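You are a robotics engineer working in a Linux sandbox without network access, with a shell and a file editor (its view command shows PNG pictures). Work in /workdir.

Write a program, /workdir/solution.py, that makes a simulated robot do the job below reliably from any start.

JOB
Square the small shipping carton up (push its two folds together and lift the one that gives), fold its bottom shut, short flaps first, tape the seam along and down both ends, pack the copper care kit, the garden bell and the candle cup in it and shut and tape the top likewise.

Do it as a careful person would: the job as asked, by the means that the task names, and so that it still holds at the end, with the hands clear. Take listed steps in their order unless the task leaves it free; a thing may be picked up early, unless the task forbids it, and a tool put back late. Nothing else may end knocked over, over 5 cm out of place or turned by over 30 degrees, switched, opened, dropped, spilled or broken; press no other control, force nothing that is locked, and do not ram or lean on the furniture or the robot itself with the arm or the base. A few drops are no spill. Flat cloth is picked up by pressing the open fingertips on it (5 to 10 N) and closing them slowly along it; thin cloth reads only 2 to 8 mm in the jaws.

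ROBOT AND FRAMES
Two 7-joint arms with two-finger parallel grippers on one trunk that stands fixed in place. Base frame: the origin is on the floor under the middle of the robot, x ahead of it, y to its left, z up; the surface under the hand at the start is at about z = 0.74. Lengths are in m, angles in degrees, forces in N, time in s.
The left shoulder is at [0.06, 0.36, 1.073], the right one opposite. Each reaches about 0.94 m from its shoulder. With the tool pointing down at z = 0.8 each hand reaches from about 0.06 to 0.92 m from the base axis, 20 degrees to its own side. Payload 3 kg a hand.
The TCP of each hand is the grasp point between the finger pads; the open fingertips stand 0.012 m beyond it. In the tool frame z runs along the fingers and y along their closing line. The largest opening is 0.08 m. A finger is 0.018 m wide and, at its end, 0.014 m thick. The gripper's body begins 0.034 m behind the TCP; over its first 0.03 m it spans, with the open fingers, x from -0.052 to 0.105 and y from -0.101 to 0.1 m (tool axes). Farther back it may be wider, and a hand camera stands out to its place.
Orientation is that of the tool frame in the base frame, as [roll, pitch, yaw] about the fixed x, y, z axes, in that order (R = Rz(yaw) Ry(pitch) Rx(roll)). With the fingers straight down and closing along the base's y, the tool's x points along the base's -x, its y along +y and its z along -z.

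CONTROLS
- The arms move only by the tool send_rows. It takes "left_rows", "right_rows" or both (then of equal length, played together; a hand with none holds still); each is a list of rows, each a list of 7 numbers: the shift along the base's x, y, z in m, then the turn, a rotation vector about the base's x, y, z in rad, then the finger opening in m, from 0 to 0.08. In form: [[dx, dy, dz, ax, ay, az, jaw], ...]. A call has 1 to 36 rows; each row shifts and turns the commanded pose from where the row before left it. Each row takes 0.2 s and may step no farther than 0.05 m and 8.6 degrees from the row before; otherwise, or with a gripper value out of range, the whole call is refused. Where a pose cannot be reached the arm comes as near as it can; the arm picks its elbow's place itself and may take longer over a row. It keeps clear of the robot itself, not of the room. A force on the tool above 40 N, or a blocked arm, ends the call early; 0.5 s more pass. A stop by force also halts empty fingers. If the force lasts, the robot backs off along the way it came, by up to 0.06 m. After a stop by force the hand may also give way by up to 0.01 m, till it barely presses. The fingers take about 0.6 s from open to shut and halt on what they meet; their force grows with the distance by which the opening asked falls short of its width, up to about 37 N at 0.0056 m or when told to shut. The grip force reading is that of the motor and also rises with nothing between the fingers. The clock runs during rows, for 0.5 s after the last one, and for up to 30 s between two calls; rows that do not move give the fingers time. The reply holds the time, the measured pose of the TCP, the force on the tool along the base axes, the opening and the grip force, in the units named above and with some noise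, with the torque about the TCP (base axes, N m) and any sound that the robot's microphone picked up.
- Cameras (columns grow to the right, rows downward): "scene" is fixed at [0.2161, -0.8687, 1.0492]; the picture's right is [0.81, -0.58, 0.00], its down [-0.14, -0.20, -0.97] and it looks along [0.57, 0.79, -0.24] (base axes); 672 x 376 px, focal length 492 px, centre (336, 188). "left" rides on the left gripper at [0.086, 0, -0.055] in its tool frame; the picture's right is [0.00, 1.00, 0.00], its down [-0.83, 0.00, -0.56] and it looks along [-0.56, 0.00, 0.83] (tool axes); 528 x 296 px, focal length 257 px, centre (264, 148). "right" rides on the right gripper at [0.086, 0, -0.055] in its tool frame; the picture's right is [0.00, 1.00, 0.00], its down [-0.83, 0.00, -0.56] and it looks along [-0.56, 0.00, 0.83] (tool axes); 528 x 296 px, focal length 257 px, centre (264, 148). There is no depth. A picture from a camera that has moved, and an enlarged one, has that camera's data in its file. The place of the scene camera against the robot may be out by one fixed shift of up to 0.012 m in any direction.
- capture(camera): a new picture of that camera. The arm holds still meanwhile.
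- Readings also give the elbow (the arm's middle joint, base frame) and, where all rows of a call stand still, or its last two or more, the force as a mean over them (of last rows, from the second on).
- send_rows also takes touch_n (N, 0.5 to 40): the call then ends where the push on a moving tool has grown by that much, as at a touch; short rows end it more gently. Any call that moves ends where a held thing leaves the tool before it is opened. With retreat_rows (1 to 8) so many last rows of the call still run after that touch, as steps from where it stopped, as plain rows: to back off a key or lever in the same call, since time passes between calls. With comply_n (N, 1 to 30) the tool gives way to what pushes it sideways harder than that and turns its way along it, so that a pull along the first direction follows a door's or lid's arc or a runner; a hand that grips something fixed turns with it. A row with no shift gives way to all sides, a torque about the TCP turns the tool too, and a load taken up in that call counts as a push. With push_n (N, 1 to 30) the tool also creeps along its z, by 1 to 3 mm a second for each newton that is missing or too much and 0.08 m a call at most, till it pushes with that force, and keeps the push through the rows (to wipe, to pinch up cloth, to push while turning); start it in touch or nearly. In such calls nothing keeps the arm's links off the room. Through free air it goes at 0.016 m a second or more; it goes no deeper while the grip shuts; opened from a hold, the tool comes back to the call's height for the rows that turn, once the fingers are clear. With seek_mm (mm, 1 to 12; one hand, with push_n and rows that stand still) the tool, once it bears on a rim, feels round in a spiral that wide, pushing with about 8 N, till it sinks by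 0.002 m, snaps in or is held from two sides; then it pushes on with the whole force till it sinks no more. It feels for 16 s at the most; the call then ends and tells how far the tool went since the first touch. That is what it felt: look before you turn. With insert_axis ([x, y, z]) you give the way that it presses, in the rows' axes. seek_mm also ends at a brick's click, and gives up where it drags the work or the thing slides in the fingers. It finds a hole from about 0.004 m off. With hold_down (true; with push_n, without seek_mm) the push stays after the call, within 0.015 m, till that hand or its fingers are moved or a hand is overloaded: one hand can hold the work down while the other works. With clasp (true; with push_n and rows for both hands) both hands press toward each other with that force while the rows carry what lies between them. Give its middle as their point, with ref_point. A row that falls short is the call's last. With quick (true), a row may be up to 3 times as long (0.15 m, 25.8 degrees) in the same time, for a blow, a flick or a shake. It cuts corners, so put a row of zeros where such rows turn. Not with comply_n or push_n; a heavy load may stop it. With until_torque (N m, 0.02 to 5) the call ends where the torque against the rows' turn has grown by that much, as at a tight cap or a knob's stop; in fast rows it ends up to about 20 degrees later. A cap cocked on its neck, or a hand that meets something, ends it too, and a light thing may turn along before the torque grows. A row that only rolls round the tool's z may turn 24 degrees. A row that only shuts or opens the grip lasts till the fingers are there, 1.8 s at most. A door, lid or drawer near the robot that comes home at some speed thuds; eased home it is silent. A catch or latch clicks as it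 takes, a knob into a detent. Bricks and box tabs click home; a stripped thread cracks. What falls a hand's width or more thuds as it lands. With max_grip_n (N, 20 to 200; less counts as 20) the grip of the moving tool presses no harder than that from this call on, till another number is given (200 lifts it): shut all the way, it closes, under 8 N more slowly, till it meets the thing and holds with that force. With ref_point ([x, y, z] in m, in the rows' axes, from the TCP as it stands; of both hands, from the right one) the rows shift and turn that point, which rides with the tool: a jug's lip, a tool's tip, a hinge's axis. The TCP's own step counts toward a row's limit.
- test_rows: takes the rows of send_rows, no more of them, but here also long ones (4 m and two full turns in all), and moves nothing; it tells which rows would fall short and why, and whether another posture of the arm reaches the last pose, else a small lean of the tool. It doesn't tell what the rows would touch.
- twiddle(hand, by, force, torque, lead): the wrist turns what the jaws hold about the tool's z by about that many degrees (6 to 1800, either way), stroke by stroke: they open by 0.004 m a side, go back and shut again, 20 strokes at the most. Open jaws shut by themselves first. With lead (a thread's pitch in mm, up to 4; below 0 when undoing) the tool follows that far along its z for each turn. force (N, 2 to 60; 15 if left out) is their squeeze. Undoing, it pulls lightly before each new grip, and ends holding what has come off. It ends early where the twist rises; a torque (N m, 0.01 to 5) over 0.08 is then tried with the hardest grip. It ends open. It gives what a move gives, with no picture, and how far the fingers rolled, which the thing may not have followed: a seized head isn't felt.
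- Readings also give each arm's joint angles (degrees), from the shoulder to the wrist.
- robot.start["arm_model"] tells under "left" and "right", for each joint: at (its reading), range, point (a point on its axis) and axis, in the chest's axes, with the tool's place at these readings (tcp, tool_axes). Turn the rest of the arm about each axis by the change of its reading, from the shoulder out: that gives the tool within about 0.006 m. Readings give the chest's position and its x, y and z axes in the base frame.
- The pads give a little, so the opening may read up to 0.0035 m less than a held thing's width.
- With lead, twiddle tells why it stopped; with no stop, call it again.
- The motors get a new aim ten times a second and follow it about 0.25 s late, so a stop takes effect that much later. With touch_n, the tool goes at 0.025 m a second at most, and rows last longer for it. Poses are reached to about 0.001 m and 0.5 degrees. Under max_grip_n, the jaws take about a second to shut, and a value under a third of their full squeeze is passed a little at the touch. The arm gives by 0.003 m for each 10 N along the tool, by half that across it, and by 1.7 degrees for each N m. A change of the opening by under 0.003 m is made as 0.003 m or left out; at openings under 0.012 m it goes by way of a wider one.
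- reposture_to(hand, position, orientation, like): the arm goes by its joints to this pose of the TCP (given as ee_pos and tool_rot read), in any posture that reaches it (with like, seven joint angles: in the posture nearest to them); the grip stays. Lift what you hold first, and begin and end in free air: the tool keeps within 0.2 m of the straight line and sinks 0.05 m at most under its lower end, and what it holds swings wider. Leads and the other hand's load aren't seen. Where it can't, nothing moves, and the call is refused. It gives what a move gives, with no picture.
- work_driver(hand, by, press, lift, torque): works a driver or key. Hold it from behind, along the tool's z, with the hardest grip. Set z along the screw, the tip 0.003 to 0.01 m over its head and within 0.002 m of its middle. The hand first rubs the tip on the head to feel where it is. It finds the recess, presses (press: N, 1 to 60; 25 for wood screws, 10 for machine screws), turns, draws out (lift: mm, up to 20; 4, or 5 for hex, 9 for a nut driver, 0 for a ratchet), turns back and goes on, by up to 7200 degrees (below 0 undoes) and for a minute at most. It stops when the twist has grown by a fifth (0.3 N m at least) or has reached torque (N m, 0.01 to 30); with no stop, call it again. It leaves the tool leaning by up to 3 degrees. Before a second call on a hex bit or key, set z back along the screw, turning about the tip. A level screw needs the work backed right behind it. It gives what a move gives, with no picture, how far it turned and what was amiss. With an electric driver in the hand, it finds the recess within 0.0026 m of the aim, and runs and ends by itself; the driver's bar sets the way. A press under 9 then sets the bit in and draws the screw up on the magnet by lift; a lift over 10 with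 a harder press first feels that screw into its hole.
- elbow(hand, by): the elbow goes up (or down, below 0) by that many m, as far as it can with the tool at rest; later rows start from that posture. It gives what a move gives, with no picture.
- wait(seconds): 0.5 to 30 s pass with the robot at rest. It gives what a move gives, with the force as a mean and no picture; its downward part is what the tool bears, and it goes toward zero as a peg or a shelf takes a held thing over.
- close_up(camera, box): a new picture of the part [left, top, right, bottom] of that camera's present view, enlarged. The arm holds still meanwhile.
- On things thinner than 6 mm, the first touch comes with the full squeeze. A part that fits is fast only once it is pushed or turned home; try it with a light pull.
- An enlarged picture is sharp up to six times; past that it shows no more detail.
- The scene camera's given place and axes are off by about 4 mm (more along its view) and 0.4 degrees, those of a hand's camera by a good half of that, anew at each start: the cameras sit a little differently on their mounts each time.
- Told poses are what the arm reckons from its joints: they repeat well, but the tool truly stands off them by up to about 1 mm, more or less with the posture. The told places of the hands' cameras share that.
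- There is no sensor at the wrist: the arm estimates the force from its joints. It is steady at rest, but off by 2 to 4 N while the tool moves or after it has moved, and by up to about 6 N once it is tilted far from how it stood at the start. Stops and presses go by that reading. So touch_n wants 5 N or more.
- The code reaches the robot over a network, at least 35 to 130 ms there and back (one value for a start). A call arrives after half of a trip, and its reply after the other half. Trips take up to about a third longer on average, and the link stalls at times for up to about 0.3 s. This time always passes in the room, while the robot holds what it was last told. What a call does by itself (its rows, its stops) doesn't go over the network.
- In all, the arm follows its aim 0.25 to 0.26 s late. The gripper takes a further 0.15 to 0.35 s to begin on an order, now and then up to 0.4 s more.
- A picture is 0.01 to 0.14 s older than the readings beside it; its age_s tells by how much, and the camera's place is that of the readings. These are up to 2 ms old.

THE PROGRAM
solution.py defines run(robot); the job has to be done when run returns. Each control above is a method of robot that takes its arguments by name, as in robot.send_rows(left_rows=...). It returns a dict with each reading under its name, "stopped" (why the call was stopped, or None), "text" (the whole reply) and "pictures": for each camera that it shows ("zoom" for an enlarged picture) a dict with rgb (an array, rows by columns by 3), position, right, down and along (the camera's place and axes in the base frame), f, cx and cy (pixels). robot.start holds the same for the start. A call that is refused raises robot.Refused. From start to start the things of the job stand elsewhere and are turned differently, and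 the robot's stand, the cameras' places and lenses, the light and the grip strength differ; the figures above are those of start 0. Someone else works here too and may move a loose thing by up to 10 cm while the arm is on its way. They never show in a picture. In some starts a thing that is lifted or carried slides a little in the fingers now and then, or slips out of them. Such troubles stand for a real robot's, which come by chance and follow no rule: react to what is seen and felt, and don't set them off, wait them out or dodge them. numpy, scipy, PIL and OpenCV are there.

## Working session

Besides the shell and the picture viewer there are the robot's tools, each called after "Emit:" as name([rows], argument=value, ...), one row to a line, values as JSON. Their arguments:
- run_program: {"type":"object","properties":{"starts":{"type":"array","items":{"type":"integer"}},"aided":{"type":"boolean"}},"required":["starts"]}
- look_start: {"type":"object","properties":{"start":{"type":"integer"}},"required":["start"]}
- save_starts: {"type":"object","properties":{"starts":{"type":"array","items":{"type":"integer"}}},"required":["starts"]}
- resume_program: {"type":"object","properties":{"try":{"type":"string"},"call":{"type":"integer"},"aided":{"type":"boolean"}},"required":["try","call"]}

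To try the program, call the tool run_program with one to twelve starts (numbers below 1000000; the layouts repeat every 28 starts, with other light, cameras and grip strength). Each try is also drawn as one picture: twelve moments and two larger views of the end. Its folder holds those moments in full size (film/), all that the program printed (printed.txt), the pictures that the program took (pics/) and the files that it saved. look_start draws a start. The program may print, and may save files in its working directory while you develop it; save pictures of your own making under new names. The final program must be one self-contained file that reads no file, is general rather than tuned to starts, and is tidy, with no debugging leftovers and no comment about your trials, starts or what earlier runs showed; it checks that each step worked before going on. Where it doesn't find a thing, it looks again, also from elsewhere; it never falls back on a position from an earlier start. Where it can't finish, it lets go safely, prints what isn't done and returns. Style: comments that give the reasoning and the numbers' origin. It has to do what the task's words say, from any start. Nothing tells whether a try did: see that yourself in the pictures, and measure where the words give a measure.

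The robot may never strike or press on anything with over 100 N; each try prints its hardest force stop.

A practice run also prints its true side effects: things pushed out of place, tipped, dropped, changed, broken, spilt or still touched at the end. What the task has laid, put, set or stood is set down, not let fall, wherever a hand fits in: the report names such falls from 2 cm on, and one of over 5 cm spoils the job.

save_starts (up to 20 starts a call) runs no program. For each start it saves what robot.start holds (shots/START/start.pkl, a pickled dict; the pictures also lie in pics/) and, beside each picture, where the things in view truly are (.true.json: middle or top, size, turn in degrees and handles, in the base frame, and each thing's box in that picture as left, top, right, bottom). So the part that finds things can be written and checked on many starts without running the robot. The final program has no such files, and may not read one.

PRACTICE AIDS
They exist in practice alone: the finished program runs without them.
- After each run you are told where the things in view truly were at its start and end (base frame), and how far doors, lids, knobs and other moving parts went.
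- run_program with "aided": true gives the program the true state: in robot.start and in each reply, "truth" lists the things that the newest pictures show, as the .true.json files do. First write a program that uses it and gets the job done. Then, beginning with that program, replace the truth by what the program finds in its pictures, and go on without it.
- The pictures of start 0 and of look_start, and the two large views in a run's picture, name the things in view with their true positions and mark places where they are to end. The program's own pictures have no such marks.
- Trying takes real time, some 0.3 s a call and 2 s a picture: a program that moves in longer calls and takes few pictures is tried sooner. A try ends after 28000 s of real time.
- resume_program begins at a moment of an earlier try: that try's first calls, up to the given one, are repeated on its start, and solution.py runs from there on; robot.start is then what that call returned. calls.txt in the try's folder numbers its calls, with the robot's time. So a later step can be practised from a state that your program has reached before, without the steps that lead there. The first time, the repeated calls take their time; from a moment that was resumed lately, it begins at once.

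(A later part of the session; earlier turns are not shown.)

Emit:
run_program(starts=[57,58,59,60,61,64,65,66,67,68,70,26], aided=true)

```text
start 57: the program ran to its end; ended at 133 s after 89 calls; force stops 0; side effects: none; picture: runs/085_start57/film.png
truly, at the start (base frame, m): small shipping carton middle [0.722, -0.187, 0.742], turned -94.0 degrees; copper care kit middle [0.641, 0.145, 0.756], turned -134.0 degrees; small shipping carton inside top [0.673, -0.184, 0.818], turned -94.0 degrees; garden bell middle [0.636, 0.006, 0.765], turned -126.0 degrees; candle cup middle [0.807, 0.145, 0.759], turned -129.0 degrees; small shipping carton back bottom flap middle [0.618, -0.33, 0.751], turned to 0.0 degrees (shut 90.0, open 0.0); small shipping carton right bottom flap middle [0.62, -0.365, 0.744], turned to -0.0 degrees (shut 90.0, open 0.0); small shipping carton front bottom flap middle [0.628, -0.181, 0.742], turned to 0.0 degrees (shut 90.0, open 0.0); small shipping carton left bottom flap middle [0.635, -0.146, 0.748], turned to 0.0 degrees (shut 90.0, open 0.0); small shipping carton back wall middle [0.712, -0.336, 0.751], turned to 178.0 degrees (shut 90.0, open 0.0); small shipping carton left wall middle [0.724, -0.152, 0.748], turned to 2.0 degrees (shut 90.0, open 0.0); small shipping carton back top flap middle [0.805, -0.343, 0.751], turned to 0.0 degrees (shut 90.0, open 0.0); small shipping carton front top flap middle [0.816, -0.193, 0.742], turned to 0.0 degrees (shut 90.0, open 0.0); small shipping carton left top flap middle [0.814, -0.158, 0.748], turned to 0.0 degrees (shut 90.0, open 0.0); red tape gun middle [0.729, -0.538, 0.769], turned -13.0 degrees
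truly, at the end (base frame, m): small shipping carton middle [0.722, -0.187, 0.742], turned -94.0 degrees; copper care kit middle [0.641, 0.145, 0.756], turned -134.0 degrees; small shipping carton inside top [0.673, -0.184, 0.818], turned -94.0 degrees; garden bell middle [0.78, 0.257, 0.765], turned -126.0 degrees; candle cup middle [0.688, 0.33, 0.759], turned -160.0 degrees
truly, parts that move: small shipping carton back bottom flap turns from 90 (shut) to 0 (open) degrees: 0 at the start, 0 to 0 on the way, 0 at the end; small shipping carton right bottom flap turns from 90 (shut) to 0 (open) degrees: -0 at the start, -0 to -0 on the way, -0 at the end; small shipping carton front bottom flap turns from 90 (shut) to 0 (open) degrees: 0 at the start, 0 to 0 on the way, 0 at the end; small shipping carton left bottom flap turns from 90 (shut) to 0 (open) degrees: 0 at the start, 0 to 0 on the way, 0 at the end; small shipping carton back wall turns from 90 (shut) to 0 (open) degrees: 178 at the start, 178 to 178 on the way, 178 at the end; small shipping carton left wall turns from 90 (shut) to 0 (open) degrees: 2 at the start, 2 to 2 on the way, 2 at the end; small shipping carton back top flap turns from 90 (shut) to 0 (open) degrees: 0 at the start, 0 to 0 on the way, 0 at the end; small shipping carton front top flap turns from 90 (shut) to 0 (open) degrees: 0 at the start, 0 to 0 on the way, 0 at the end
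Trying to move the goods aside: the kit is not in sight
Trying to move the goods aside: the kit is not in sight
Trying to move the goods aside: the kit is not in sight
Trying to move the goods aside: the kit is not in sight
Trying to move the goods aside: the kit is not in sight
FAILED 1 move the goods aside call 89 RuntimeError('gave up')

start 58: the program ran to its end; ended at 727 s after 396 calls; force stops 0; side effects: none; picture: runs/085_start58/film.png
truly, at the start (base frame, m): copper care kit middle [0.685, 0.122, 0.756], turned 26.0 degrees; small shipping carton inside top [0.69, -0.175, 0.818], turned -90.0 degrees; garden bell middle [0.784, 0.125, 0.765], turned -76.0 degrees; candle cup middle [0.805, 0.207, 0.759], turned 146.0 degrees; small shipping carton back bottom flap middle [0.646, -0.325, 0.751], turned to 0.0 degrees (shut 90.0, open 0.0); small shipping carton right bottom flap middle [0.65, -0.36, 0.744], turned to -0.0 degrees (shut 90.0, open 0.0); small shipping carton front bottom flap middle [0.646, -0.175, 0.742], turned to 0.0 degrees (shut 90.0, open 0.0); small shipping carton left bottom flap middle [0.65, -0.14, 0.748], turned to 0.0 degrees (shut 90.0, open 0.0); small shipping carton back wall middle [0.74, -0.325, 0.751], turned to 178.0 degrees (shut 90.0, open 0.0); small shipping carton right wall middle [0.74, -0.36, 0.744], turned to 2.0 degrees (shut 90.0, open 0.0); small shipping carton left wall middle [0.74, -0.14, 0.748], turned to 2.0 degrees (shut 90.0, open 0.0); narrow gold wing middle [0.71, 0.815, 0.774], turned -90.0 degrees
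truly, at the end (base frame, m): small shipping carton middle [0.676, -0.023, 0.797], turned 1.0 degrees; small shipping carton front top flap middle [0.676, -0.062, 0.853], turned to 90.4 degrees (shut 90.0, open 0.0); small shipping carton left top flap middle [0.606, -0.1, 0.846], turned to 94.2 degrees (shut 90.0, open 0.0); small shipping carton back top flap middle [0.684, -0.139, 0.853], turned to 90.2 degrees (shut 90.0, open 0.0); small shipping carton left wall middle [0.568, -0.102, 0.797], turned to 87.5 degrees (shut 90.0, open 0.0); small shipping carton back wall middle [0.684, -0.177, 0.797], turned to 92.5 degrees (shut 90.0, open 0.0)
truly, parts that move: small shipping carton back bottom flap turns from 90 (shut) to 0 (open) degrees: 0 at the start, -5.2 to 90.4 on the way, 90 at the end; small shipping carton right bottom flap turns from 90 (shut) to 0 (open) degrees: -0 at the start, -0 to 159.1 on the way, 90.8 at the end; small shipping carton front bottom flap turns from 90 (shut) to 0 (open) degrees: 0 at the start, 0 to 90.4 on the way, 90 at the end; small shipping carton left bottom flap turns from 90 (shut) to 0 (open) degrees: 0 at the start, 0 to 158.6 on the way, 90.9 at the end; small shipping carton back wall turns from 90 (shut) to 0 (open) degrees: 178 at the start, 49.9 to 178 on the way, 92.5 at the end; small shipping carton right wall turns from 90 (shut) to 0 (open) degrees: 2 at the start, 2 to 130.1 on the way, 87.5 at the end; small shipping carton left wall turns from 90 (shut) to 0 (open) degrees: 2 at the start, 2 to 130.1 on the way, 87.5 at the end; small shipping carton left top flap turns from 90 (shut) to 0 (open) degrees: 0 at the start, -0.1 to 158.6 on the way, 94.2 at the end
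ok 16 calls 396

start 59: the program ran to its end; ended at 142 s after 87 calls; force stops 0; side effects: none; picture: runs/085_start59/film.png
truly, at the start (base frame, m): small shipping carton middle [0.716, -0.219, 0.742], turned -64.0 degrees; copper care kit middle [0.749, 0.054, 0.756], turned -32.0 degrees; small shipping carton inside top [0.671, -0.24, 0.818], turned -64.0 degrees; garden bell middle [0.868, 0.016, 0.765], turned -12.0 degrees; candle cup middle [0.707, 0.174, 0.759], turned -45.0 degrees; small shipping carton back bottom flap middle [0.696, -0.394, 0.751], turned to 0.0 degrees (shut 90.0, open 0.0); small shipping carton front bottom flap middle [0.631, -0.26, 0.742], turned to 0.0 degrees (shut 90.0, open 0.0); small shipping carton right bottom flap middle [0.715, -0.424, 0.744], turned to -0.0 degrees (shut 90.0, open 0.0); small shipping carton left bottom flap middle [0.619, -0.226, 0.748], turned to 0.0 degrees (shut 90.0, open 0.0); small shipping carton back wall middle [0.781, -0.354, 0.751], turned to 178.0 degrees (shut 90.0, open 0.0); small shipping carton left wall middle [0.7, -0.187, 0.748], turned to 2.0 degrees (shut 90.0, open 0.0); small shipping carton back top flap middle [0.865, -0.313, 0.751], turned to 0.0 degrees (shut 90.0, open 0.0); small shipping carton front top flap middle [0.8, -0.178, 0.742], turned to 0.0 degrees (shut 90.0, open 0.0); small shipping carton left top flap middle [0.781, -0.148, 0.748], turned to 0.0 degrees (shut 90.0, open 0.0); red tape gun middle [0.793, -0.597, 0.769], turned -8.0 degrees
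truly, at the end (base frame, m): small shipping carton middle [0.716, -0.219, 0.742], turned -64.0 degrees; copper care kit middle [0.6, 0.214, 0.756], turned -90.0 degrees; small shipping carton inside top [0.671, -0.24, 0.818], turned -64.0 degrees; garden bell middle [0.965, 0.032, 0.765], turned -17.0 degrees; candle cup middle [0.781, 0.195, 0.759], turned -45.0 degrees
truly, parts that move: small shipping carton back bottom flap turns from 90 (shut) to 0 (open) degrees: 0 at the start, 0 to 0 on the way, 0 at the end; small shipping carton front bottom flap turns from 90 (shut) to 0 (open) degrees: 0 at the start, 0 to 0 on the way, 0 at the end; small shipping carton right bottom flap turns from 90 (shut) to 0 (open) degrees: -0 at the start, -0 to -0 on the way, -0 at the end; small shipping carton left bottom flap turns from 90 (shut) to 0 (open) degrees: 0 at the start, 0 to 0 on the way, 0 at the end; small shipping carton back wall turns from 90 (shut) to 0 (open) degrees: 178 at the start, 178 to 178 on the way, 178 at the end; small shipping carton left wall turns from 90 (shut) to 0 (open) degrees: 2 at the start, 2 to 2 on the way, 2 at the end; small shipping carton back top flap turns from 90 (shut) to 0 (open) degrees: 0 at the start, 0 to 0 on the way, 0 at the end; small shipping carton front top flap turns from 90 (shut) to 0 (open) degrees: 0 at the start, 0 to 0 on the way, 0 at the end
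Trying to move the goods aside: the bell is not between the fingers
Trying to move the goods aside: there is no way to move the goods aside
Trying to move the goods aside: there is no way to move the goods aside
Trying to move the goods aside: there is no way to move the goods aside
Trying to move the goods aside: there is no way to move the goods aside
FAILED 1 move the goods aside call 87 RuntimeError('gave up')

start 60: the program ran to its end; ended at 703 s after 395 calls; force stops 0; side effects: none; picture: runs/085_start60/film.png
truly, at the start (base frame, m): small shipping carton middle [0.74, -0.125, 0.742], turned -90.0 degrees; copper care kit middle [0.681, 0.082, 0.756], turned -103.0 degrees; small shipping carton inside top [0.69, -0.125, 0.818], turned -90.0 degrees; garden bell middle [0.877, 0.151, 0.765], turned -125.0 degrees; candle cup middle [0.784, 0.282, 0.759], turned -101.0 degrees; small shipping carton back bottom flap middle [0.646, -0.275, 0.751], turned to 0.0 degrees (shut 90.0, open 0.0); small shipping carton right bottom flap middle [0.65, -0.31, 0.744], turned to -0.0 degrees (shut 90.0, open 0.0); small shipping carton back wall middle [0.74, -0.275, 0.751], turned to 178.0 degrees (shut 90.0, open 0.0); small shipping carton front bottom flap middle [0.646, -0.125, 0.742], turned to 0.0 degrees (shut 90.0, open 0.0); small shipping carton left bottom flap middle [0.65, -0.09, 0.748], turned to 0.0 degrees (shut 90.0, open 0.0); small shipping carton back top flap middle [0.834, -0.275, 0.751], turned to 0.0 degrees (shut 90.0, open 0.0); small shipping carton left wall middle [0.74, -0.09, 0.748], turned to 2.0 degrees (shut 90.0, open 0.0); red tape gun middle [0.774, -0.556, 0.769], turned 10.0 degrees; small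 shipping carton front top flap middle [0.834, -0.125, 0.742], turned to 0.0 degrees (shut 90.0, open 0.0); small shipping carton left top flap middle [0.83, -0.09, 0.748], turned to 0.0 degrees (shut 90.0, open 0.0)
truly, at the end (base frame, m): small shipping carton middle [0.679, -0.024, 0.797], turned 1.0 degrees; small shipping carton front top flap middle [0.679, -0.062, 0.853], turned to 90.4 degrees (shut 90.0, open 0.0); small shipping carton left top flap middle [0.609, -0.1, 0.846], turned to 94.2 degrees (shut 90.0, open 0.0); small shipping carton back top flap middle [0.687, -0.139, 0.853], turned to 90.2 degrees (shut 90.0, open 0.0); small shipping carton left wall middle [0.571, -0.102, 0.797], turned to 87.5 degrees (shut 90.0, open 0.0); small shipping carton back wall middle [0.687, -0.177, 0.797], turned to 92.5 degrees (shut 90.0, open 0.0)
truly, parts that move: small shipping carton back bottom flap turns from 90 (shut) to 0 (open) degrees: 0 at the start, -4.6 to 90.4 on the way, 90 at the end; small shipping carton right bottom flap turns from 90 (shut) to 0 (open) degrees: -0 at the start, -0 to 155.7 on the way, 89.7 at the end; small shipping carton back wall turns from 90 (shut) to 0 (open) degrees: 178 at the start, 50.3 to 178 on the way, 92.5 at the end; small shipping carton front bottom flap turns from 90 (shut) to 0 (open) degrees: 0 at the start, 0 to 90.5 on the way, 90 at the end; small shipping carton left bottom flap turns from 90 (shut) to 0 (open) degrees: 0 at the start, 0 to 165.2 on the way, 94.5 at the end; small shipping carton back top flap turns from 90 (shut) to 0 (open) degrees: 0 at the start, -117.9 to 90.5 on the way, 90.2 at the end; small shipping carton left wall turns from 90 (shut) to 0 (open) degrees: 2 at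 the start, 2 to 129.7 on the way, 87.5 at the end; small shipping carton front top flap turns from 90 (shut) to 0 (open) degrees: 0 at the start, -120.1 to 90.4 on the way, 90.4 at the end
ok 16 calls 395

start 61: the program ran to its end; ended at 811 s after 451 calls; force stops 0; side effects: none; picture: runs/085_start61/film.png
truly, at the start (base frame, m): small shipping carton middle [0.702, -0.107, 0.742], turned -67.0 degrees; copper care kit middle [0.73, 0.305, 0.756], turned -64.0 degrees; small shipping carton inside top [0.657, -0.126, 0.818], turned -67.0 degrees; garden bell middle [0.745, 0.08, 0.765], turned 8.0 degrees; candle cup middle [0.614, 0.137, 0.759], turned 120.0 degrees; small shipping carton front bottom flap middle [0.616, -0.143, 0.742], turned to 0.0 degrees (shut 90.0, open 0.0); small shipping carton left bottom flap middle [0.606, -0.109, 0.748], turned to 0.0 degrees (shut 90.0, open 0.0); small shipping carton back bottom flap middle [0.674, -0.281, 0.751], turned to 0.0 degrees (shut 90.0, open 0.0); small shipping carton left wall middle [0.689, -0.074, 0.748], turned to 2.0 degrees (shut 90.0, open 0.0); small shipping carton back wall middle [0.761, -0.245, 0.751], turned to 178.0 degrees (shut 90.0, open 0.0); small shipping carton left top flap middle [0.772, -0.039, 0.748], turned to 0.0 degrees (shut 90.0, open 0.0); small shipping carton front top flap middle [0.789, -0.07, 0.742], turned to 0.0 degrees (shut 90.0, open 0.0); small shipping carton back top flap middle [0.847, -0.208, 0.751], turned to 0.0 degrees (shut 90.0, open 0.0)
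truly, at the end (base frame, m): small shipping carton middle [0.678, -0.024, 0.797], turned 0.0 degrees; small shipping carton front top flap middle [0.678, -0.062, 0.853], turned to 90.4 degrees (shut 90.0, open 0.0); small shipping carton left top flap middle [0.608, -0.1, 0.846], turned to 94.2 degrees (shut 90.0, open 0.0); small shipping carton back top flap middle [0.685, -0.139, 0.853], turned to 90.2 degrees (shut 90.0, open 0.0); small shipping carton left wall middle [0.57, -0.102, 0.797], turned to 87.5 degrees (shut 90.0, open 0.0); small shipping carton back wall middle [0.686, -0.177, 0.797], turned to 92.5 degrees (shut 90.0, open 0.0)
truly, parts that move: small shipping carton front bottom flap turns from 90 (shut) to 0 (open) degrees: 0 at the start, 0 to 90.5 on the way, 90 at the end; small shipping carton left bottom flap turns from 90 (shut) to 0 (open) degrees: 0 at the start, 0 to 161.8 on the way, 92.8 at the end; small shipping carton back bottom flap turns from 90 (shut) to 0 (open) degrees: 0 at the start, -5 to 90.4 on the way, 90 at the end; small shipping carton left wall turns from 90 (shut) to 0 (open) degrees: 2 at the start, 2 to 130.5 on the way, 87.5 at the end; small shipping carton back wall turns from 90 (shut) to 0 (open) degrees: 178 at the start, 49.5 to 178 on the way, 92.5 at the end; small shipping carton left top flap turns from 90 (shut) to 0 (open) degrees: 0 at the start, -0.1 to 158.5 on the way, 94.2 at the end; small shipping carton front top flap turns from 90 (shut) to 0 (open) degrees: 0 at the start, -120.9 to 90.4 on the way, 90.4 at the end; small shipping carton back top flap turns from 90 (shut) to 0 (open) degrees: 0 at the start, -118.8 to 90.5 on the way, 90.2 at the end
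Trying to square the carton up: the flat carton does not slide into place
ok 16 calls 451

start 64: the program ran to its end; ended at 730 s after 395 calls; force stops 0; side effects: none; picture: runs/085_start64/film.png
truly, at the start (base frame, m): small shipping carton middle [0.691, -0.146, 0.742], turned -74.0 degrees; copper care kit middle [0.8, 0.209, 0.756], turned -37.0 degrees; small shipping carton inside top [0.644, -0.16, 0.818], turned -74.0 degrees; garden bell middle [0.849, 0.036, 0.765], turned -115.0 degrees; candle cup middle [0.674, 0.238, 0.759], turned 140.0 degrees; small shipping carton back bottom flap middle [0.643, -0.316, 0.751], turned to 0.0 degrees (shut 90.0, open 0.0); small shipping carton right bottom flap middle [0.656, -0.349, 0.744], turned to -0.0 degrees (shut 90.0, open 0.0); small shipping carton back wall middle [0.733, -0.29, 0.751], turned to 178.0 degrees (shut 90.0, open 0.0); small shipping carton right wall middle [0.743, -0.324, 0.744], turned to 2.0 degrees (shut 90.0, open 0.0); small shipping carton front bottom flap middle [0.601, -0.172, 0.742], turned to 0.0 degrees (shut 90.0, open 0.0); small shipping carton left bottom flap middle [0.595, -0.137, 0.748], turned to 0.0 degrees (shut 90.0, open 0.0); small shipping carton back top flap middle [0.823, -0.264, 0.751], turned to 0.0 degrees (shut 90.0, open 0.0); small shipping carton left wall middle [0.681, -0.112, 0.748], turned to 2.0 degrees (shut 90.0, open 0.0); small shipping carton front top flap middle [0.781, -0.12, 0.742], turned to 0.0 degrees (shut 90.0, open 0.0); small shipping carton left top flap middle [0.768, -0.087, 0.748], turned to 0.0 degrees (shut 90.0, open 0.0); carton leaflet middle [1.024, -0.291, 0.873], turned -101.0 degrees
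truly, at the end (base frame, m): small shipping carton middle [0.68, -0.023, 0.797], turned 1.0 degrees; small shipping carton front top flap middle [0.68, -0.062, 0.853], turned to 90.4 degrees (shut 90.0, open 0.0); small shipping carton left top flap middle [0.61, -0.099, 0.846], turned to 95.0 degrees (shut 90.0, open 0.0); small shipping carton back top flap middle [0.688, -0.139, 0.853], turned to 90.2 degrees (shut 90.0, open 0.0); small shipping carton left wall middle [0.572, -0.101, 0.797], turned to 87.5 degrees (shut 90.0, open 0.0); small shipping carton back wall middle [0.688, -0.177, 0.797], turned to 92.5 degrees (shut 90.0, open 0.0)
truly, parts that move: small shipping carton back bottom flap turns from 90 (shut) to 0 (open) degrees: 0 at the start, -4.2 to 90.5 on the way, 90 at the end; small shipping carton right bottom flap turns from 90 (shut) to 0 (open) degrees: -0 at the start, -0 to 160.4 on the way, 91.7 at the end; small shipping carton back wall turns from 90 (shut) to 0 (open) degrees: 178 at the start, 49.1 to 178 on the way, 92.5 at the end; small shipping carton right wall turns from 90 (shut) to 0 (open) degrees: 2 at the start, 2 to 130.9 on the way, 87.5 at the end; small shipping carton front bottom flap turns from 90 (shut) to 0 (open) degrees: 0 at the start, 0 to 90.4 on the way, 90 at the end; small shipping carton left bottom flap turns from 90 (shut) to 0 (open) degrees: 0 at the start, 0 to 157.2 on the way, 90.2 at the end; small shipping carton back top flap turns from 90 (shut) to 0 (open) degrees: 0 at the start, -119.4 to 90.4 on the way, 90.2 at the end; small shipping carton left wall turns from 90 (shut) to 0 (open) degrees: 2 at the start, 2 to 130.9 on the way, 87.5 at the end
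ok 16 calls 395

start 65: the program ran to its end; ended at 776 s after 423 calls; force stops 0; side effects: none; picture: runs/085_start65/film.png
truly, at the start (base frame, m): small shipping carton middle [0.748, -0.157, 0.742], turned -107.0 degrees; copper care kit middle [0.671, 0.113, 0.756], turned 24.0 degrees; small shipping carton inside top [0.701, -0.142, 0.818], turned -107.0 degrees; garden bell middle [0.774, 0.007, 0.765], turned 107.0 degrees; candle cup middle [0.554, 0.14, 0.759], turned -154.0 degrees; small shipping carton back bottom flap middle [0.614, -0.272, 0.751], turned to 0.0 degrees (shut 90.0, open 0.0); small shipping carton right bottom flap middle [0.607, -0.307, 0.744], turned to -0.0 degrees (shut 90.0, open 0.0); small shipping carton back wall middle [0.703, -0.3, 0.751], turned to 178.0 degrees (shut 90.0, open 0.0); small shipping carton right wall middle [0.693, -0.334, 0.744], turned to 2.0 degrees (shut 90.0, open 0.0); small shipping carton front bottom flap middle [0.658, -0.129, 0.742], turned to 0.0 degrees (shut 90.0, open 0.0); small shipping carton left bottom flap middle [0.673, -0.097, 0.748], turned to 0.0 degrees (shut 90.0, open 0.0); small shipping carton back top flap middle [0.793, -0.328, 0.751], turned to 0.0 degrees (shut 90.0, open 0.0); small shipping carton right top flap middle [0.779, -0.36, 0.744], turned to -0.0 degrees (shut 90.0, open 0.0); small shipping carton left wall middle [0.758, -0.123, 0.748], turned to 2.0 degrees (shut 90.0, open 0.0); small shipping carton front top flap middle [0.838, -0.185, 0.742], turned to 0.0 degrees (shut 90.0, open 0.0); red tape gun middle [0.724, -0.556, 0.769], turned 10.0 degrees
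truly, at the end (base frame, m): small shipping carton middle [0.678, -0.023, 0.797], turned 1.0 degrees; small shipping carton front top flap middle [0.678, -0.062, 0.853], turned to 90.4 degrees (shut 90.0, open 0.0); small shipping carton left top flap middle [0.608, -0.1, 0.847], turned to 93.7 degrees (shut 90.0, open 0.0); small shipping carton back top flap middle [0.686, -0.139, 0.853], turned to 90.2 degrees (shut 90.0, open 0.0); small shipping carton left wall middle [0.57, -0.102, 0.797], turned to 87.5 degrees (shut 90.0, open 0.0); small shipping carton back wall middle [0.686, -0.177, 0.797], turned to 92.5 degrees (shut 90.0, open 0.0)
truly, parts that move: small shipping carton back bottom flap turns from 90 (shut) to 0 (open) degrees: 0 at the start, -4.1 to 90.4 on the way, 90 at the end; small shipping carton right bottom flap turns from 90 (shut) to 0 (open) degrees: -0 at the start, -0 to 157.1 on the way, 90.2 at the end; small shipping carton back wall turns from 90 (shut) to 0 (open) degrees: 178 at the start, 49.4 to 178 on the way, 92.5 at the end; small shipping carton right wall turns from 90 (shut) to 0 (open) degrees: 2 at the start, 2 to 130.6 on the way, 87.5 at the end; small shipping carton front bottom flap turns from 90 (shut) to 0 (open) degrees: 0 at the start, 0 to 90.5 on the way, 90 at the end; small shipping carton left bottom flap turns from 90 (shut) to 0 (open) degrees: 0 at the start, 0 to 162.1 on the way, 92.7 at the end; small shipping carton back top flap turns from 90 (shut) to 0 (open) degrees: 0 at the start, -120.5 to 90.4 on the way, 90.2 at the end; small shipping carton right top flap turns from 90 (shut) to 0 (open) degrees: -0 at the start, -0 to 159.5 on the way, 94.8 at the end
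Trying to move the goods aside: the cup is not between the fingers
ok 16 calls 423

start 66: the program ran to its end; ended at 736 s after 413 calls; force stops 0; side effects: none; picture: runs/085_start66/film.png
truly, at the start (base frame, m): small shipping carton middle [0.702, -0.207, 0.742], turned -99.0 degrees; copper care kit middle [0.6, 0.014, 0.756], turned 36.0 degrees; small shipping carton inside top [0.653, -0.199, 0.818], turned -99.0 degrees; garden bell middle [0.704, -0.023, 0.765], turned 57.0 degrees; candle cup middle [0.632, 0.205, 0.759], turned 98.0 degrees; small shipping carton back bottom flap middle [0.585, -0.34, 0.751], turned to 0.0 degrees (shut 90.0, open 0.0); small shipping carton right bottom flap middle [0.583, -0.375, 0.744], turned to -0.0 degrees (shut 90.0, open 0.0); small shipping carton back wall middle [0.678, -0.355, 0.751], turned to 178.0 degrees (shut 90.0, open 0.0); small shipping carton front bottom flap middle [0.609, -0.192, 0.742], turned to 0.0 degrees (shut 90.0, open 0.0); small shipping carton left bottom flap middle [0.619, -0.158, 0.748], turned to 0.0 degrees (shut 90.0, open 0.0); small shipping carton left wall middle [0.707, -0.172, 0.748], turned to 2.0 degrees (shut 90.0, open 0.0); small shipping carton back top flap middle [0.77, -0.37, 0.751], turned to 0.0 degrees (shut 90.0, open 0.0); small shipping carton front top flap middle [0.794, -0.222, 0.742], turned to 0.0 degrees (shut 90.0, open 0.0); small shipping carton left top flap middle [0.796, -0.186, 0.748], turned to 0.0 degrees (shut 90.0, open 0.0); red tape gun middle [0.724, -0.606, 0.769], turned 10.0 degrees
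truly, at the end (base frame, m): small shipping carton middle [0.678, -0.023, 0.797], turned 0.0 degrees; small shipping carton front top flap middle [0.678, -0.062, 0.853], turned to 90.4 degrees (shut 90.0, open 0.0); small shipping carton left top flap middle [0.608, -0.099, 0.846], turned to 94.4 degrees (shut 90.0, open 0.0); small shipping carton back top flap middle [0.685, -0.139, 0.853], turned to 90.2 degrees (shut 90.0, open 0.0); small shipping carton left wall middle [0.57, -0.101, 0.797], turned to 87.5 degrees (shut 90.0, open 0.0); small shipping carton back wall middle [0.685, -0.177, 0.797], turned to 92.5 degrees (shut 90.0, open 0.0)
truly, parts that move: small shipping carton back bottom flap turns from 90 (shut) to 0 (open) degrees: 0 at the start, -5.1 to 90.4 on the way, 90 at the end; small shipping carton right bottom flap turns from 90 (shut) to 0 (open) degrees: -0 at the start, -0 to 156 on the way, 89.7 at the end; small shipping carton back wall turns from 90 (shut) to 0 (open) degrees: 178 at the start, 49.4 to 178 on the way, 92.5 at the end; small shipping carton front bottom flap turns from 90 (shut) to 0 (open) degrees: 0 at the start, 0 to 90.5 on the way, 90 at the end; small shipping carton left bottom flap turns from 90 (shut) to 0 (open) degrees: 0 at the start, 0 to 161.7 on the way, 92.7 at the end; small shipping carton left wall turns from 90 (shut) to 0 (open) degrees: 2 at the start, 2 to 130.6 on the way, 87.5 at the end; small shipping carton back top flap turns from 90 (shut) to 0 (open) degrees: 0 at the start, -119.3 to 90.4 on the way, 90.2 at the end; small shipping carton front top flap turns from 90 (shut) to 0 (open) degrees: 0 at the start, -119.9 to 90.4 on the way, 90.4 at the end
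ok 16 calls 413

start 67: the program ran to its end; ended at 757 s after 418 calls; force stops 0; side effects: none; picture: runs/085_start67/film.png
truly, at the start (base frame, m): small shipping carton middle [0.733, -0.1, 0.742], turned -97.0 degrees; copper care kit middle [0.812, 0.115, 0.756], turned 89.0 degrees; small shipping carton inside top [0.684, -0.094, 0.818], turned -97.0 degrees; garden bell middle [0.703, 0.185, 0.765], turned 130.0 degrees; candle cup middle [0.595, 0.115, 0.759], turned 153.0 degrees; small shipping carton back bottom flap middle [0.621, -0.237, 0.751], turned to 0.0 degrees (shut 90.0, open 0.0); small shipping carton right bottom flap middle [0.62, -0.272, 0.744], turned to -0.0 degrees (shut 90.0, open 0.0); small shipping carton back wall middle [0.714, -0.249, 0.751], turned to 178.0 degrees (shut 90.0, open 0.0); small shipping carton front bottom flap middle [0.64, -0.088, 0.742], turned to 0.0 degrees (shut 90.0, open 0.0); small shipping carton left bottom flap middle [0.649, -0.054, 0.748], turned to 0.0 degrees (shut 90.0, open 0.0); small shipping carton left wall middle [0.738, -0.066, 0.748], turned to 2.0 degrees (shut 90.0, open 0.0); small shipping carton back top flap middle [0.807, -0.261, 0.751], turned to 0.0 degrees (shut 90.0, open 0.0); red tape gun middle [0.7, -0.527, 0.769], turned 17.0 degrees; small shipping carton front top flap middle [0.826, -0.112, 0.742], turned to 0.0 degrees (shut 90.0, open 0.0); small shipping carton left top flap middle [0.827, -0.077, 0.748], turned to 0.0 degrees (shut 90.0, open 0.0)
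truly, at the end (base frame, m): small shipping carton middle [0.68, -0.024, 0.797], turned 0.0 degrees; small shipping carton front top flap middle [0.68, -0.062, 0.853], turned to 90.4 degrees (shut 90.0, open 0.0); small shipping carton left top flap middle [0.609, -0.099, 0.846], turned to 95.5 degrees (shut 90.0, open 0.0); small shipping carton back top flap middle [0.686, -0.139, 0.853], turned to 90.2 degrees (shut 90.0, open 0.0); small shipping carton left wall middle [0.571, -0.101, 0.797], turned to 87.5 degrees (shut 90.0, open 0.0); small shipping carton back wall middle [0.686, -0.177, 0.797], turned to 92.5 degrees (shut 90.0, open 0.0)
truly, parts that move: small shipping carton back bottom flap turns from 90 (shut) to 0 (open) degrees: 0 at the start, -4.3 to 90.4 on the way, 90 at the end; small shipping carton right bottom flap turns from 90 (shut) to 0 (open) degrees: -0 at the start, -0 to 157.6 on the way, 90.7 at the end; small shipping carton back wall turns from 90 (shut) to 0 (open) degrees: 178 at the start, 50.1 to 178 on the way, 92.5 at the end; small shipping carton front bottom flap turns from 90 (shut) to 0 (open) degrees: 0 at the start, 0 to 90.5 on the way, 90 at the end; small shipping carton left bottom flap turns from 90 (shut) to 0 (open) degrees: 0 at the start, 0 to 162.4 on the way, 93.2 at the end; small shipping carton left wall turns from 90 (shut) to 0 (open) degrees: 2 at the start, 2 to 129.9 on the way, 87.5 at the end; small shipping carton back top flap turns from 90 (shut) to 0 (open) degrees: 0 at the start, -119.6 to 90.4 on the way, 90.2 at the end; small shipping carton front top flap turns from 90 (shut) to 0 (open) degrees: 0 at the start, -120.8 to 90.5 on the way, 90.4 at the end
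ok 16 calls 418

start 68: the program ran to its end; ended at 750 s after 420 calls; force stops 0; side effects: none; picture: runs/085_start68/film.png
truly, at the start (base frame, m): small shipping carton middle [0.7, -0.209, 0.742], turned -81.0 degrees; copper care kit middle [0.676, 0.158, 0.756], turned 168.0 degrees; small shipping carton inside top [0.651, -0.217, 0.818], turned -81.0 degrees; garden bell middle [0.752, 0.0, 0.765], turned -21.0 degrees; candle cup middle [0.823, 0.151, 0.759], turned -133.0 degrees; small shipping carton front bottom flap middle [0.607, -0.224, 0.742], turned to 0.0 degrees (shut 90.0, open 0.0); small shipping carton left bottom flap middle [0.605, -0.188, 0.748], turned to 0.0 degrees (shut 90.0, open 0.0); small shipping carton back bottom flap middle [0.63, -0.372, 0.751], turned to 0.0 degrees (shut 90.0, open 0.0); small shipping carton right bottom flap middle [0.64, -0.406, 0.744], turned to -0.0 degrees (shut 90.0, open 0.0); small shipping carton left wall middle [0.694, -0.174, 0.748], turned to 2.0 degrees (shut 90.0, open 0.0); small shipping carton back wall middle [0.723, -0.357, 0.751], turned to 178.0 degrees (shut 90.0, open 0.0); small shipping carton right wall middle [0.729, -0.392, 0.744], turned to 2.0 degrees (shut 90.0, open 0.0); small shipping carton left top flap middle [0.783, -0.16, 0.748], turned to 0.0 degrees (shut 90.0, open 0.0); small shipping carton front top flap middle [0.792, -0.194, 0.742], turned to 0.0 degrees (shut 90.0, open 0.0); small shipping carton back top flap middle [0.816, -0.342, 0.751], turned to 0.0 degrees (shut 90.0, open 0.0); small shipping carton right top flap middle [0.817, -0.378, 0.744], turned to -0.0 degrees (shut 90.0, open 0.0)
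truly, at the end (base frame, m): small shipping carton middle [0.675, -0.023, 0.797], turned 0.0 degrees; small shipping carton front top flap middle [0.676, -0.061, 0.853], turned to 90.4 degrees (shut 90.0, open 0.0); small shipping carton left top flap middle [0.605, -0.099, 0.847], turned to 93.9 degrees (shut 90.0, open 0.0); small shipping carton back top flap middle [0.683, -0.139, 0.853], turned to 90.2 degrees (shut 90.0, open 0.0); small shipping carton left wall middle [0.567, -0.101, 0.797], turned to 87.5 degrees (shut 90.0, open 0.0); small shipping carton back wall middle [0.683, -0.177, 0.797], turned to 92.5 degrees (shut 90.0, open 0.0)
truly, parts that move: small shipping carton front bottom flap turns from 90 (shut) to 0 (open) degrees: 0 at the start, 0 to 90.4 on the way, 90 at the end; small shipping carton left bottom flap turns from 90 (shut) to 0 (open) degrees: 0 at the start, 0 to 158 on the way, 90.8 at the end; small shipping carton back bottom flap turns from 90 (shut) to 0 (open) degrees: 0 at the start, -4.2 to 90.5 on the way, 90 at the end; small shipping carton right bottom flap turns from 90 (shut) to 0 (open) degrees: -0 at the start, -0 to 161.9 on the way, 92.3 at the end; small shipping carton left wall turns from 90 (shut) to 0 (open) degrees: 2 at the start, 2 to 130.5 on the way, 87.5 at the end; small shipping carton back wall turns from 90 (shut) to 0 (open) degrees: 178 at the start, 49.5 to 178 on the way, 92.5 at the end; small shipping carton right wall turns from 90 (shut) to 0 (open) degrees: 2 at the start, 2 to 130.5 on the way, 87.5 at the end; small shipping carton left top flap turns from 90 (shut) to 0 (open) degrees: 0 at the start, 0 to 158.2 on the way, 93.9 at the end
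ok 16 calls 420

start 70: the program ran to its end; ended at 749 s after 428 calls; force stops 0; side effects: none; picture: runs/085_start70/film.png
truly, at the start (base frame, m): small shipping carton middle [0.703, -0.173, 0.742], turned -103.0 degrees; copper care kit middle [0.675, 0.093, 0.756], turned 22.0 degrees; small shipping carton inside top [0.655, -0.162, 0.818], turned -103.0 degrees; garden bell middle [0.783, 0.025, 0.765], turned -163.0 degrees; candle cup middle [0.571, 0.002, 0.759], turned -108.0 degrees; small shipping carton back bottom flap middle [0.579, -0.299, 0.751], turned to 0.0 degrees (shut 90.0, open 0.0); small shipping carton front bottom flap middle [0.612, -0.152, 0.742], turned to 0.0 degrees (shut 90.0, open 0.0); small shipping carton left bottom flap middle [0.623, -0.119, 0.748], turned to 0.0 degrees (shut 90.0, open 0.0); small shipping carton back wall middle [0.671, -0.319, 0.751], turned to 178.0 degrees (shut 90.0, open 0.0); small shipping carton left wall middle [0.711, -0.139, 0.748], turned to 2.0 degrees (shut 90.0, open 0.0); small shipping carton back top flap middle [0.762, -0.339, 0.751], turned to 0.0 degrees (shut 90.0, open 0.0); small shipping carton front top flap middle [0.795, -0.193, 0.742], turned to 0.0 degrees (shut 90.0, open 0.0); small shipping carton left top flap middle [0.799, -0.158, 0.748], turned to 0.0 degrees (shut 90.0, open 0.0)
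truly, at the end (base frame, m): small shipping carton middle [0.678, -0.024, 0.797], turned 0.0 degrees; small shipping carton front top flap middle [0.678, -0.062, 0.853], turned to 90.4 degrees (shut 90.0, open 0.0); small shipping carton left top flap middle [0.608, -0.099, 0.847], turned to 93.7 degrees (shut 90.0, open 0.0); small shipping carton back top flap middle [0.685, -0.139, 0.853], turned to 90.2 degrees (shut 90.0, open 0.0); small shipping carton left wall middle [0.57, -0.101, 0.797], turned to 87.5 degrees (shut 90.0, open 0.0); small shipping carton back wall middle [0.685, -0.177, 0.797], turned to 92.5 degrees (shut 90.0, open 0.0)
truly, parts that move: small shipping carton back bottom flap turns from 90 (shut) to 0 (open) degrees: 0 at the start, -4.5 to 90.4 on the way, 90 at the end; small shipping carton front bottom flap turns from 90 (shut) to 0 (open) degrees: 0 at the start, 0 to 90.4 on the way, 90 at the end; small shipping carton left bottom flap turns from 90 (shut) to 0 (open) degrees: 0 at the start, 0 to 159 on the way, 91.1 at the end; small shipping carton back wall turns from 90 (shut) to 0 (open) degrees: 178 at the start, 49.8 to 178 on the way, 92.5 at the end; small shipping carton left wall turns from 90 (shut) to 0 (open) degrees: 2 at the start, 2 to 130.2 on the way, 87.5 at the end; small shipping carton back top flap turns from 90 (shut) to 0 (open) degrees: 0 at the start, -118.7 to 90.4 on the way, 90.2 at the end; small shipping carton front top flap turns from 90 (shut) to 0 (open) degrees: 0 at the start, -119 to 90.4 on the way, 90.4 at the end; small shipping carton left top flap turns from 90 (shut) to 0 (open) degrees: 0 at the start, 0 to 157.8 on the way, 93.7 at the end
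Trying to move the goods aside: the cup is not between the fingers
ok 16 calls 428

start 26: the program ran to its end; ended at 753 s after 429 calls; force stops 0; side effects: none; picture: runs/085_start26/film.png
truly, at the start (base frame, m): small shipping carton middle [0.722, -0.269, 0.742], turned -90.0 degrees; copper care kit middle [0.605, 0.007, 0.756], turned 9.0 degrees; small shipping carton inside top [0.672, -0.269, 0.818], turned -90.0 degrees; garden bell middle [0.713, 0.052, 0.765], turned 152.0 degrees; candle cup middle [0.714, -0.079, 0.759], turned 115.0 degrees; small shipping carton back bottom flap middle [0.627, -0.418, 0.751], turned to 0.0 degrees (shut 90.0, open 0.0); small shipping carton front bottom flap middle [0.628, -0.268, 0.742], turned to 0.0 degrees (shut 90.0, open 0.0); small shipping carton back wall middle [0.721, -0.419, 0.751], turned to 178.0 degrees (shut 90.0, open 0.0); small shipping carton left bottom flap middle [0.632, -0.233, 0.748], turned to 0.0 degrees (shut 90.0, open 0.0); small shipping carton left wall middle [0.722, -0.234, 0.748], turned to 2.0 degrees (shut 90.0, open 0.0); small shipping carton back top flap middle [0.815, -0.419, 0.751], turned to 0.0 degrees (shut 90.0, open 0.0); small shipping carton front top flap middle [0.815, -0.269, 0.742], turned to 0.0 degrees (shut 90.0, open 0.0); small shipping carton left top flap middle [0.812, -0.234, 0.748], turned to 0.0 degrees (shut 90.0, open 0.0); red tape gun middle [0.711, -0.682, 0.769], turned -7.0 degrees
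truly, at the end (base frame, m): small shipping carton middle [0.678, -0.022, 0.797], turned 1.0 degrees; small shipping carton front top flap middle [0.678, -0.06, 0.853], turned to 90.4 degrees (shut 90.0, open 0.0); small shipping carton left top flap middle [0.608, -0.098, 0.846], turned to 94.3 degrees (shut 90.0, open 0.0); small shipping carton back top flap middle [0.686, -0.137, 0.853], turned to 90.2 degrees (shut 90.0, open 0.0); small shipping carton left wall middle [0.57, -0.1, 0.797], turned to 87.5 degrees (shut 90.0, open 0.0); small shipping carton back wall middle [0.686, -0.176, 0.797], turned to 92.5 degrees (shut 90.0, open 0.0)
truly, parts that move: small shipping carton back bottom flap turns from 90 (shut) to 0 (open) degrees: 0 at the start, -4.9 to 90.4 on the way, 90 at the end; small shipping carton front bottom flap turns from 90 (shut) to 0 (open) degrees: 0 at the start, 0 to 90.4 on the way, 90 at the end; small shipping carton back wall turns from 90 (shut) to 0 (open) degrees: 178 at the start, 49.8 to 178 on the way, 92.5 at the end; small shipping carton left bottom flap turns from 90 (shut) to 0 (open) degrees: 0 at the start, 0 to 159.2 on the way, 91.3 at the end; small shipping carton left wall turns from 90 (shut) to 0 (open) degrees: 2 at the start, 2 to 130.2 on the way, 87.5 at the end; small shipping carton back top flap turns from 90 (shut) to 0 (open) degrees: 0 at the start, -119 to 90.4 on the way, 90.2 at the end; small shipping carton front top flap turns from 90 (shut) to 0 (open) degrees: 0 at the start, -120.2 to 90.4 on the way, 90.4 at the end; small shipping carton left top flap turns from 90 (shut) to 0 (open) degrees: 0 at the start, -0.1 to 159 on the way, 94.3 at the end
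Trying to move the goods aside: a finger came down on the cup
ok 16 calls 429
```

```bash
cd /workdir; ls; wc -l src/*.py; ls runs 2>/dev/null | tail -15; ls -d */ | head -50
```

```text
__pycache__
ex
pics
runs
shots
solution.py
src
src_071
src_082
src_truth
start0
tools
v
vis
    81 src/a_head.py
   174 src/b_arms.py
   137 src/c_things.py
   195 src/d_1_views.py
   298 src/d_2_eyes.py
   127 src/dev.py
   132 src/e_1_plan.py
    79 src/e_1b_roller.py
   742 src/e_2_job.py
  1965 total
082_start45
083_start22
084_start22
085_start26
085_start57
085_start58
085_start59
085_start60
085_start61
085_start64
085_start65
085_start66
085_start67
085_start68
085_start70
__pycache__/
ex/
pics/
runs/
shots/
src/
src_071/
src_082/
src_truth/
start0/
tools/
v/
vis/
```

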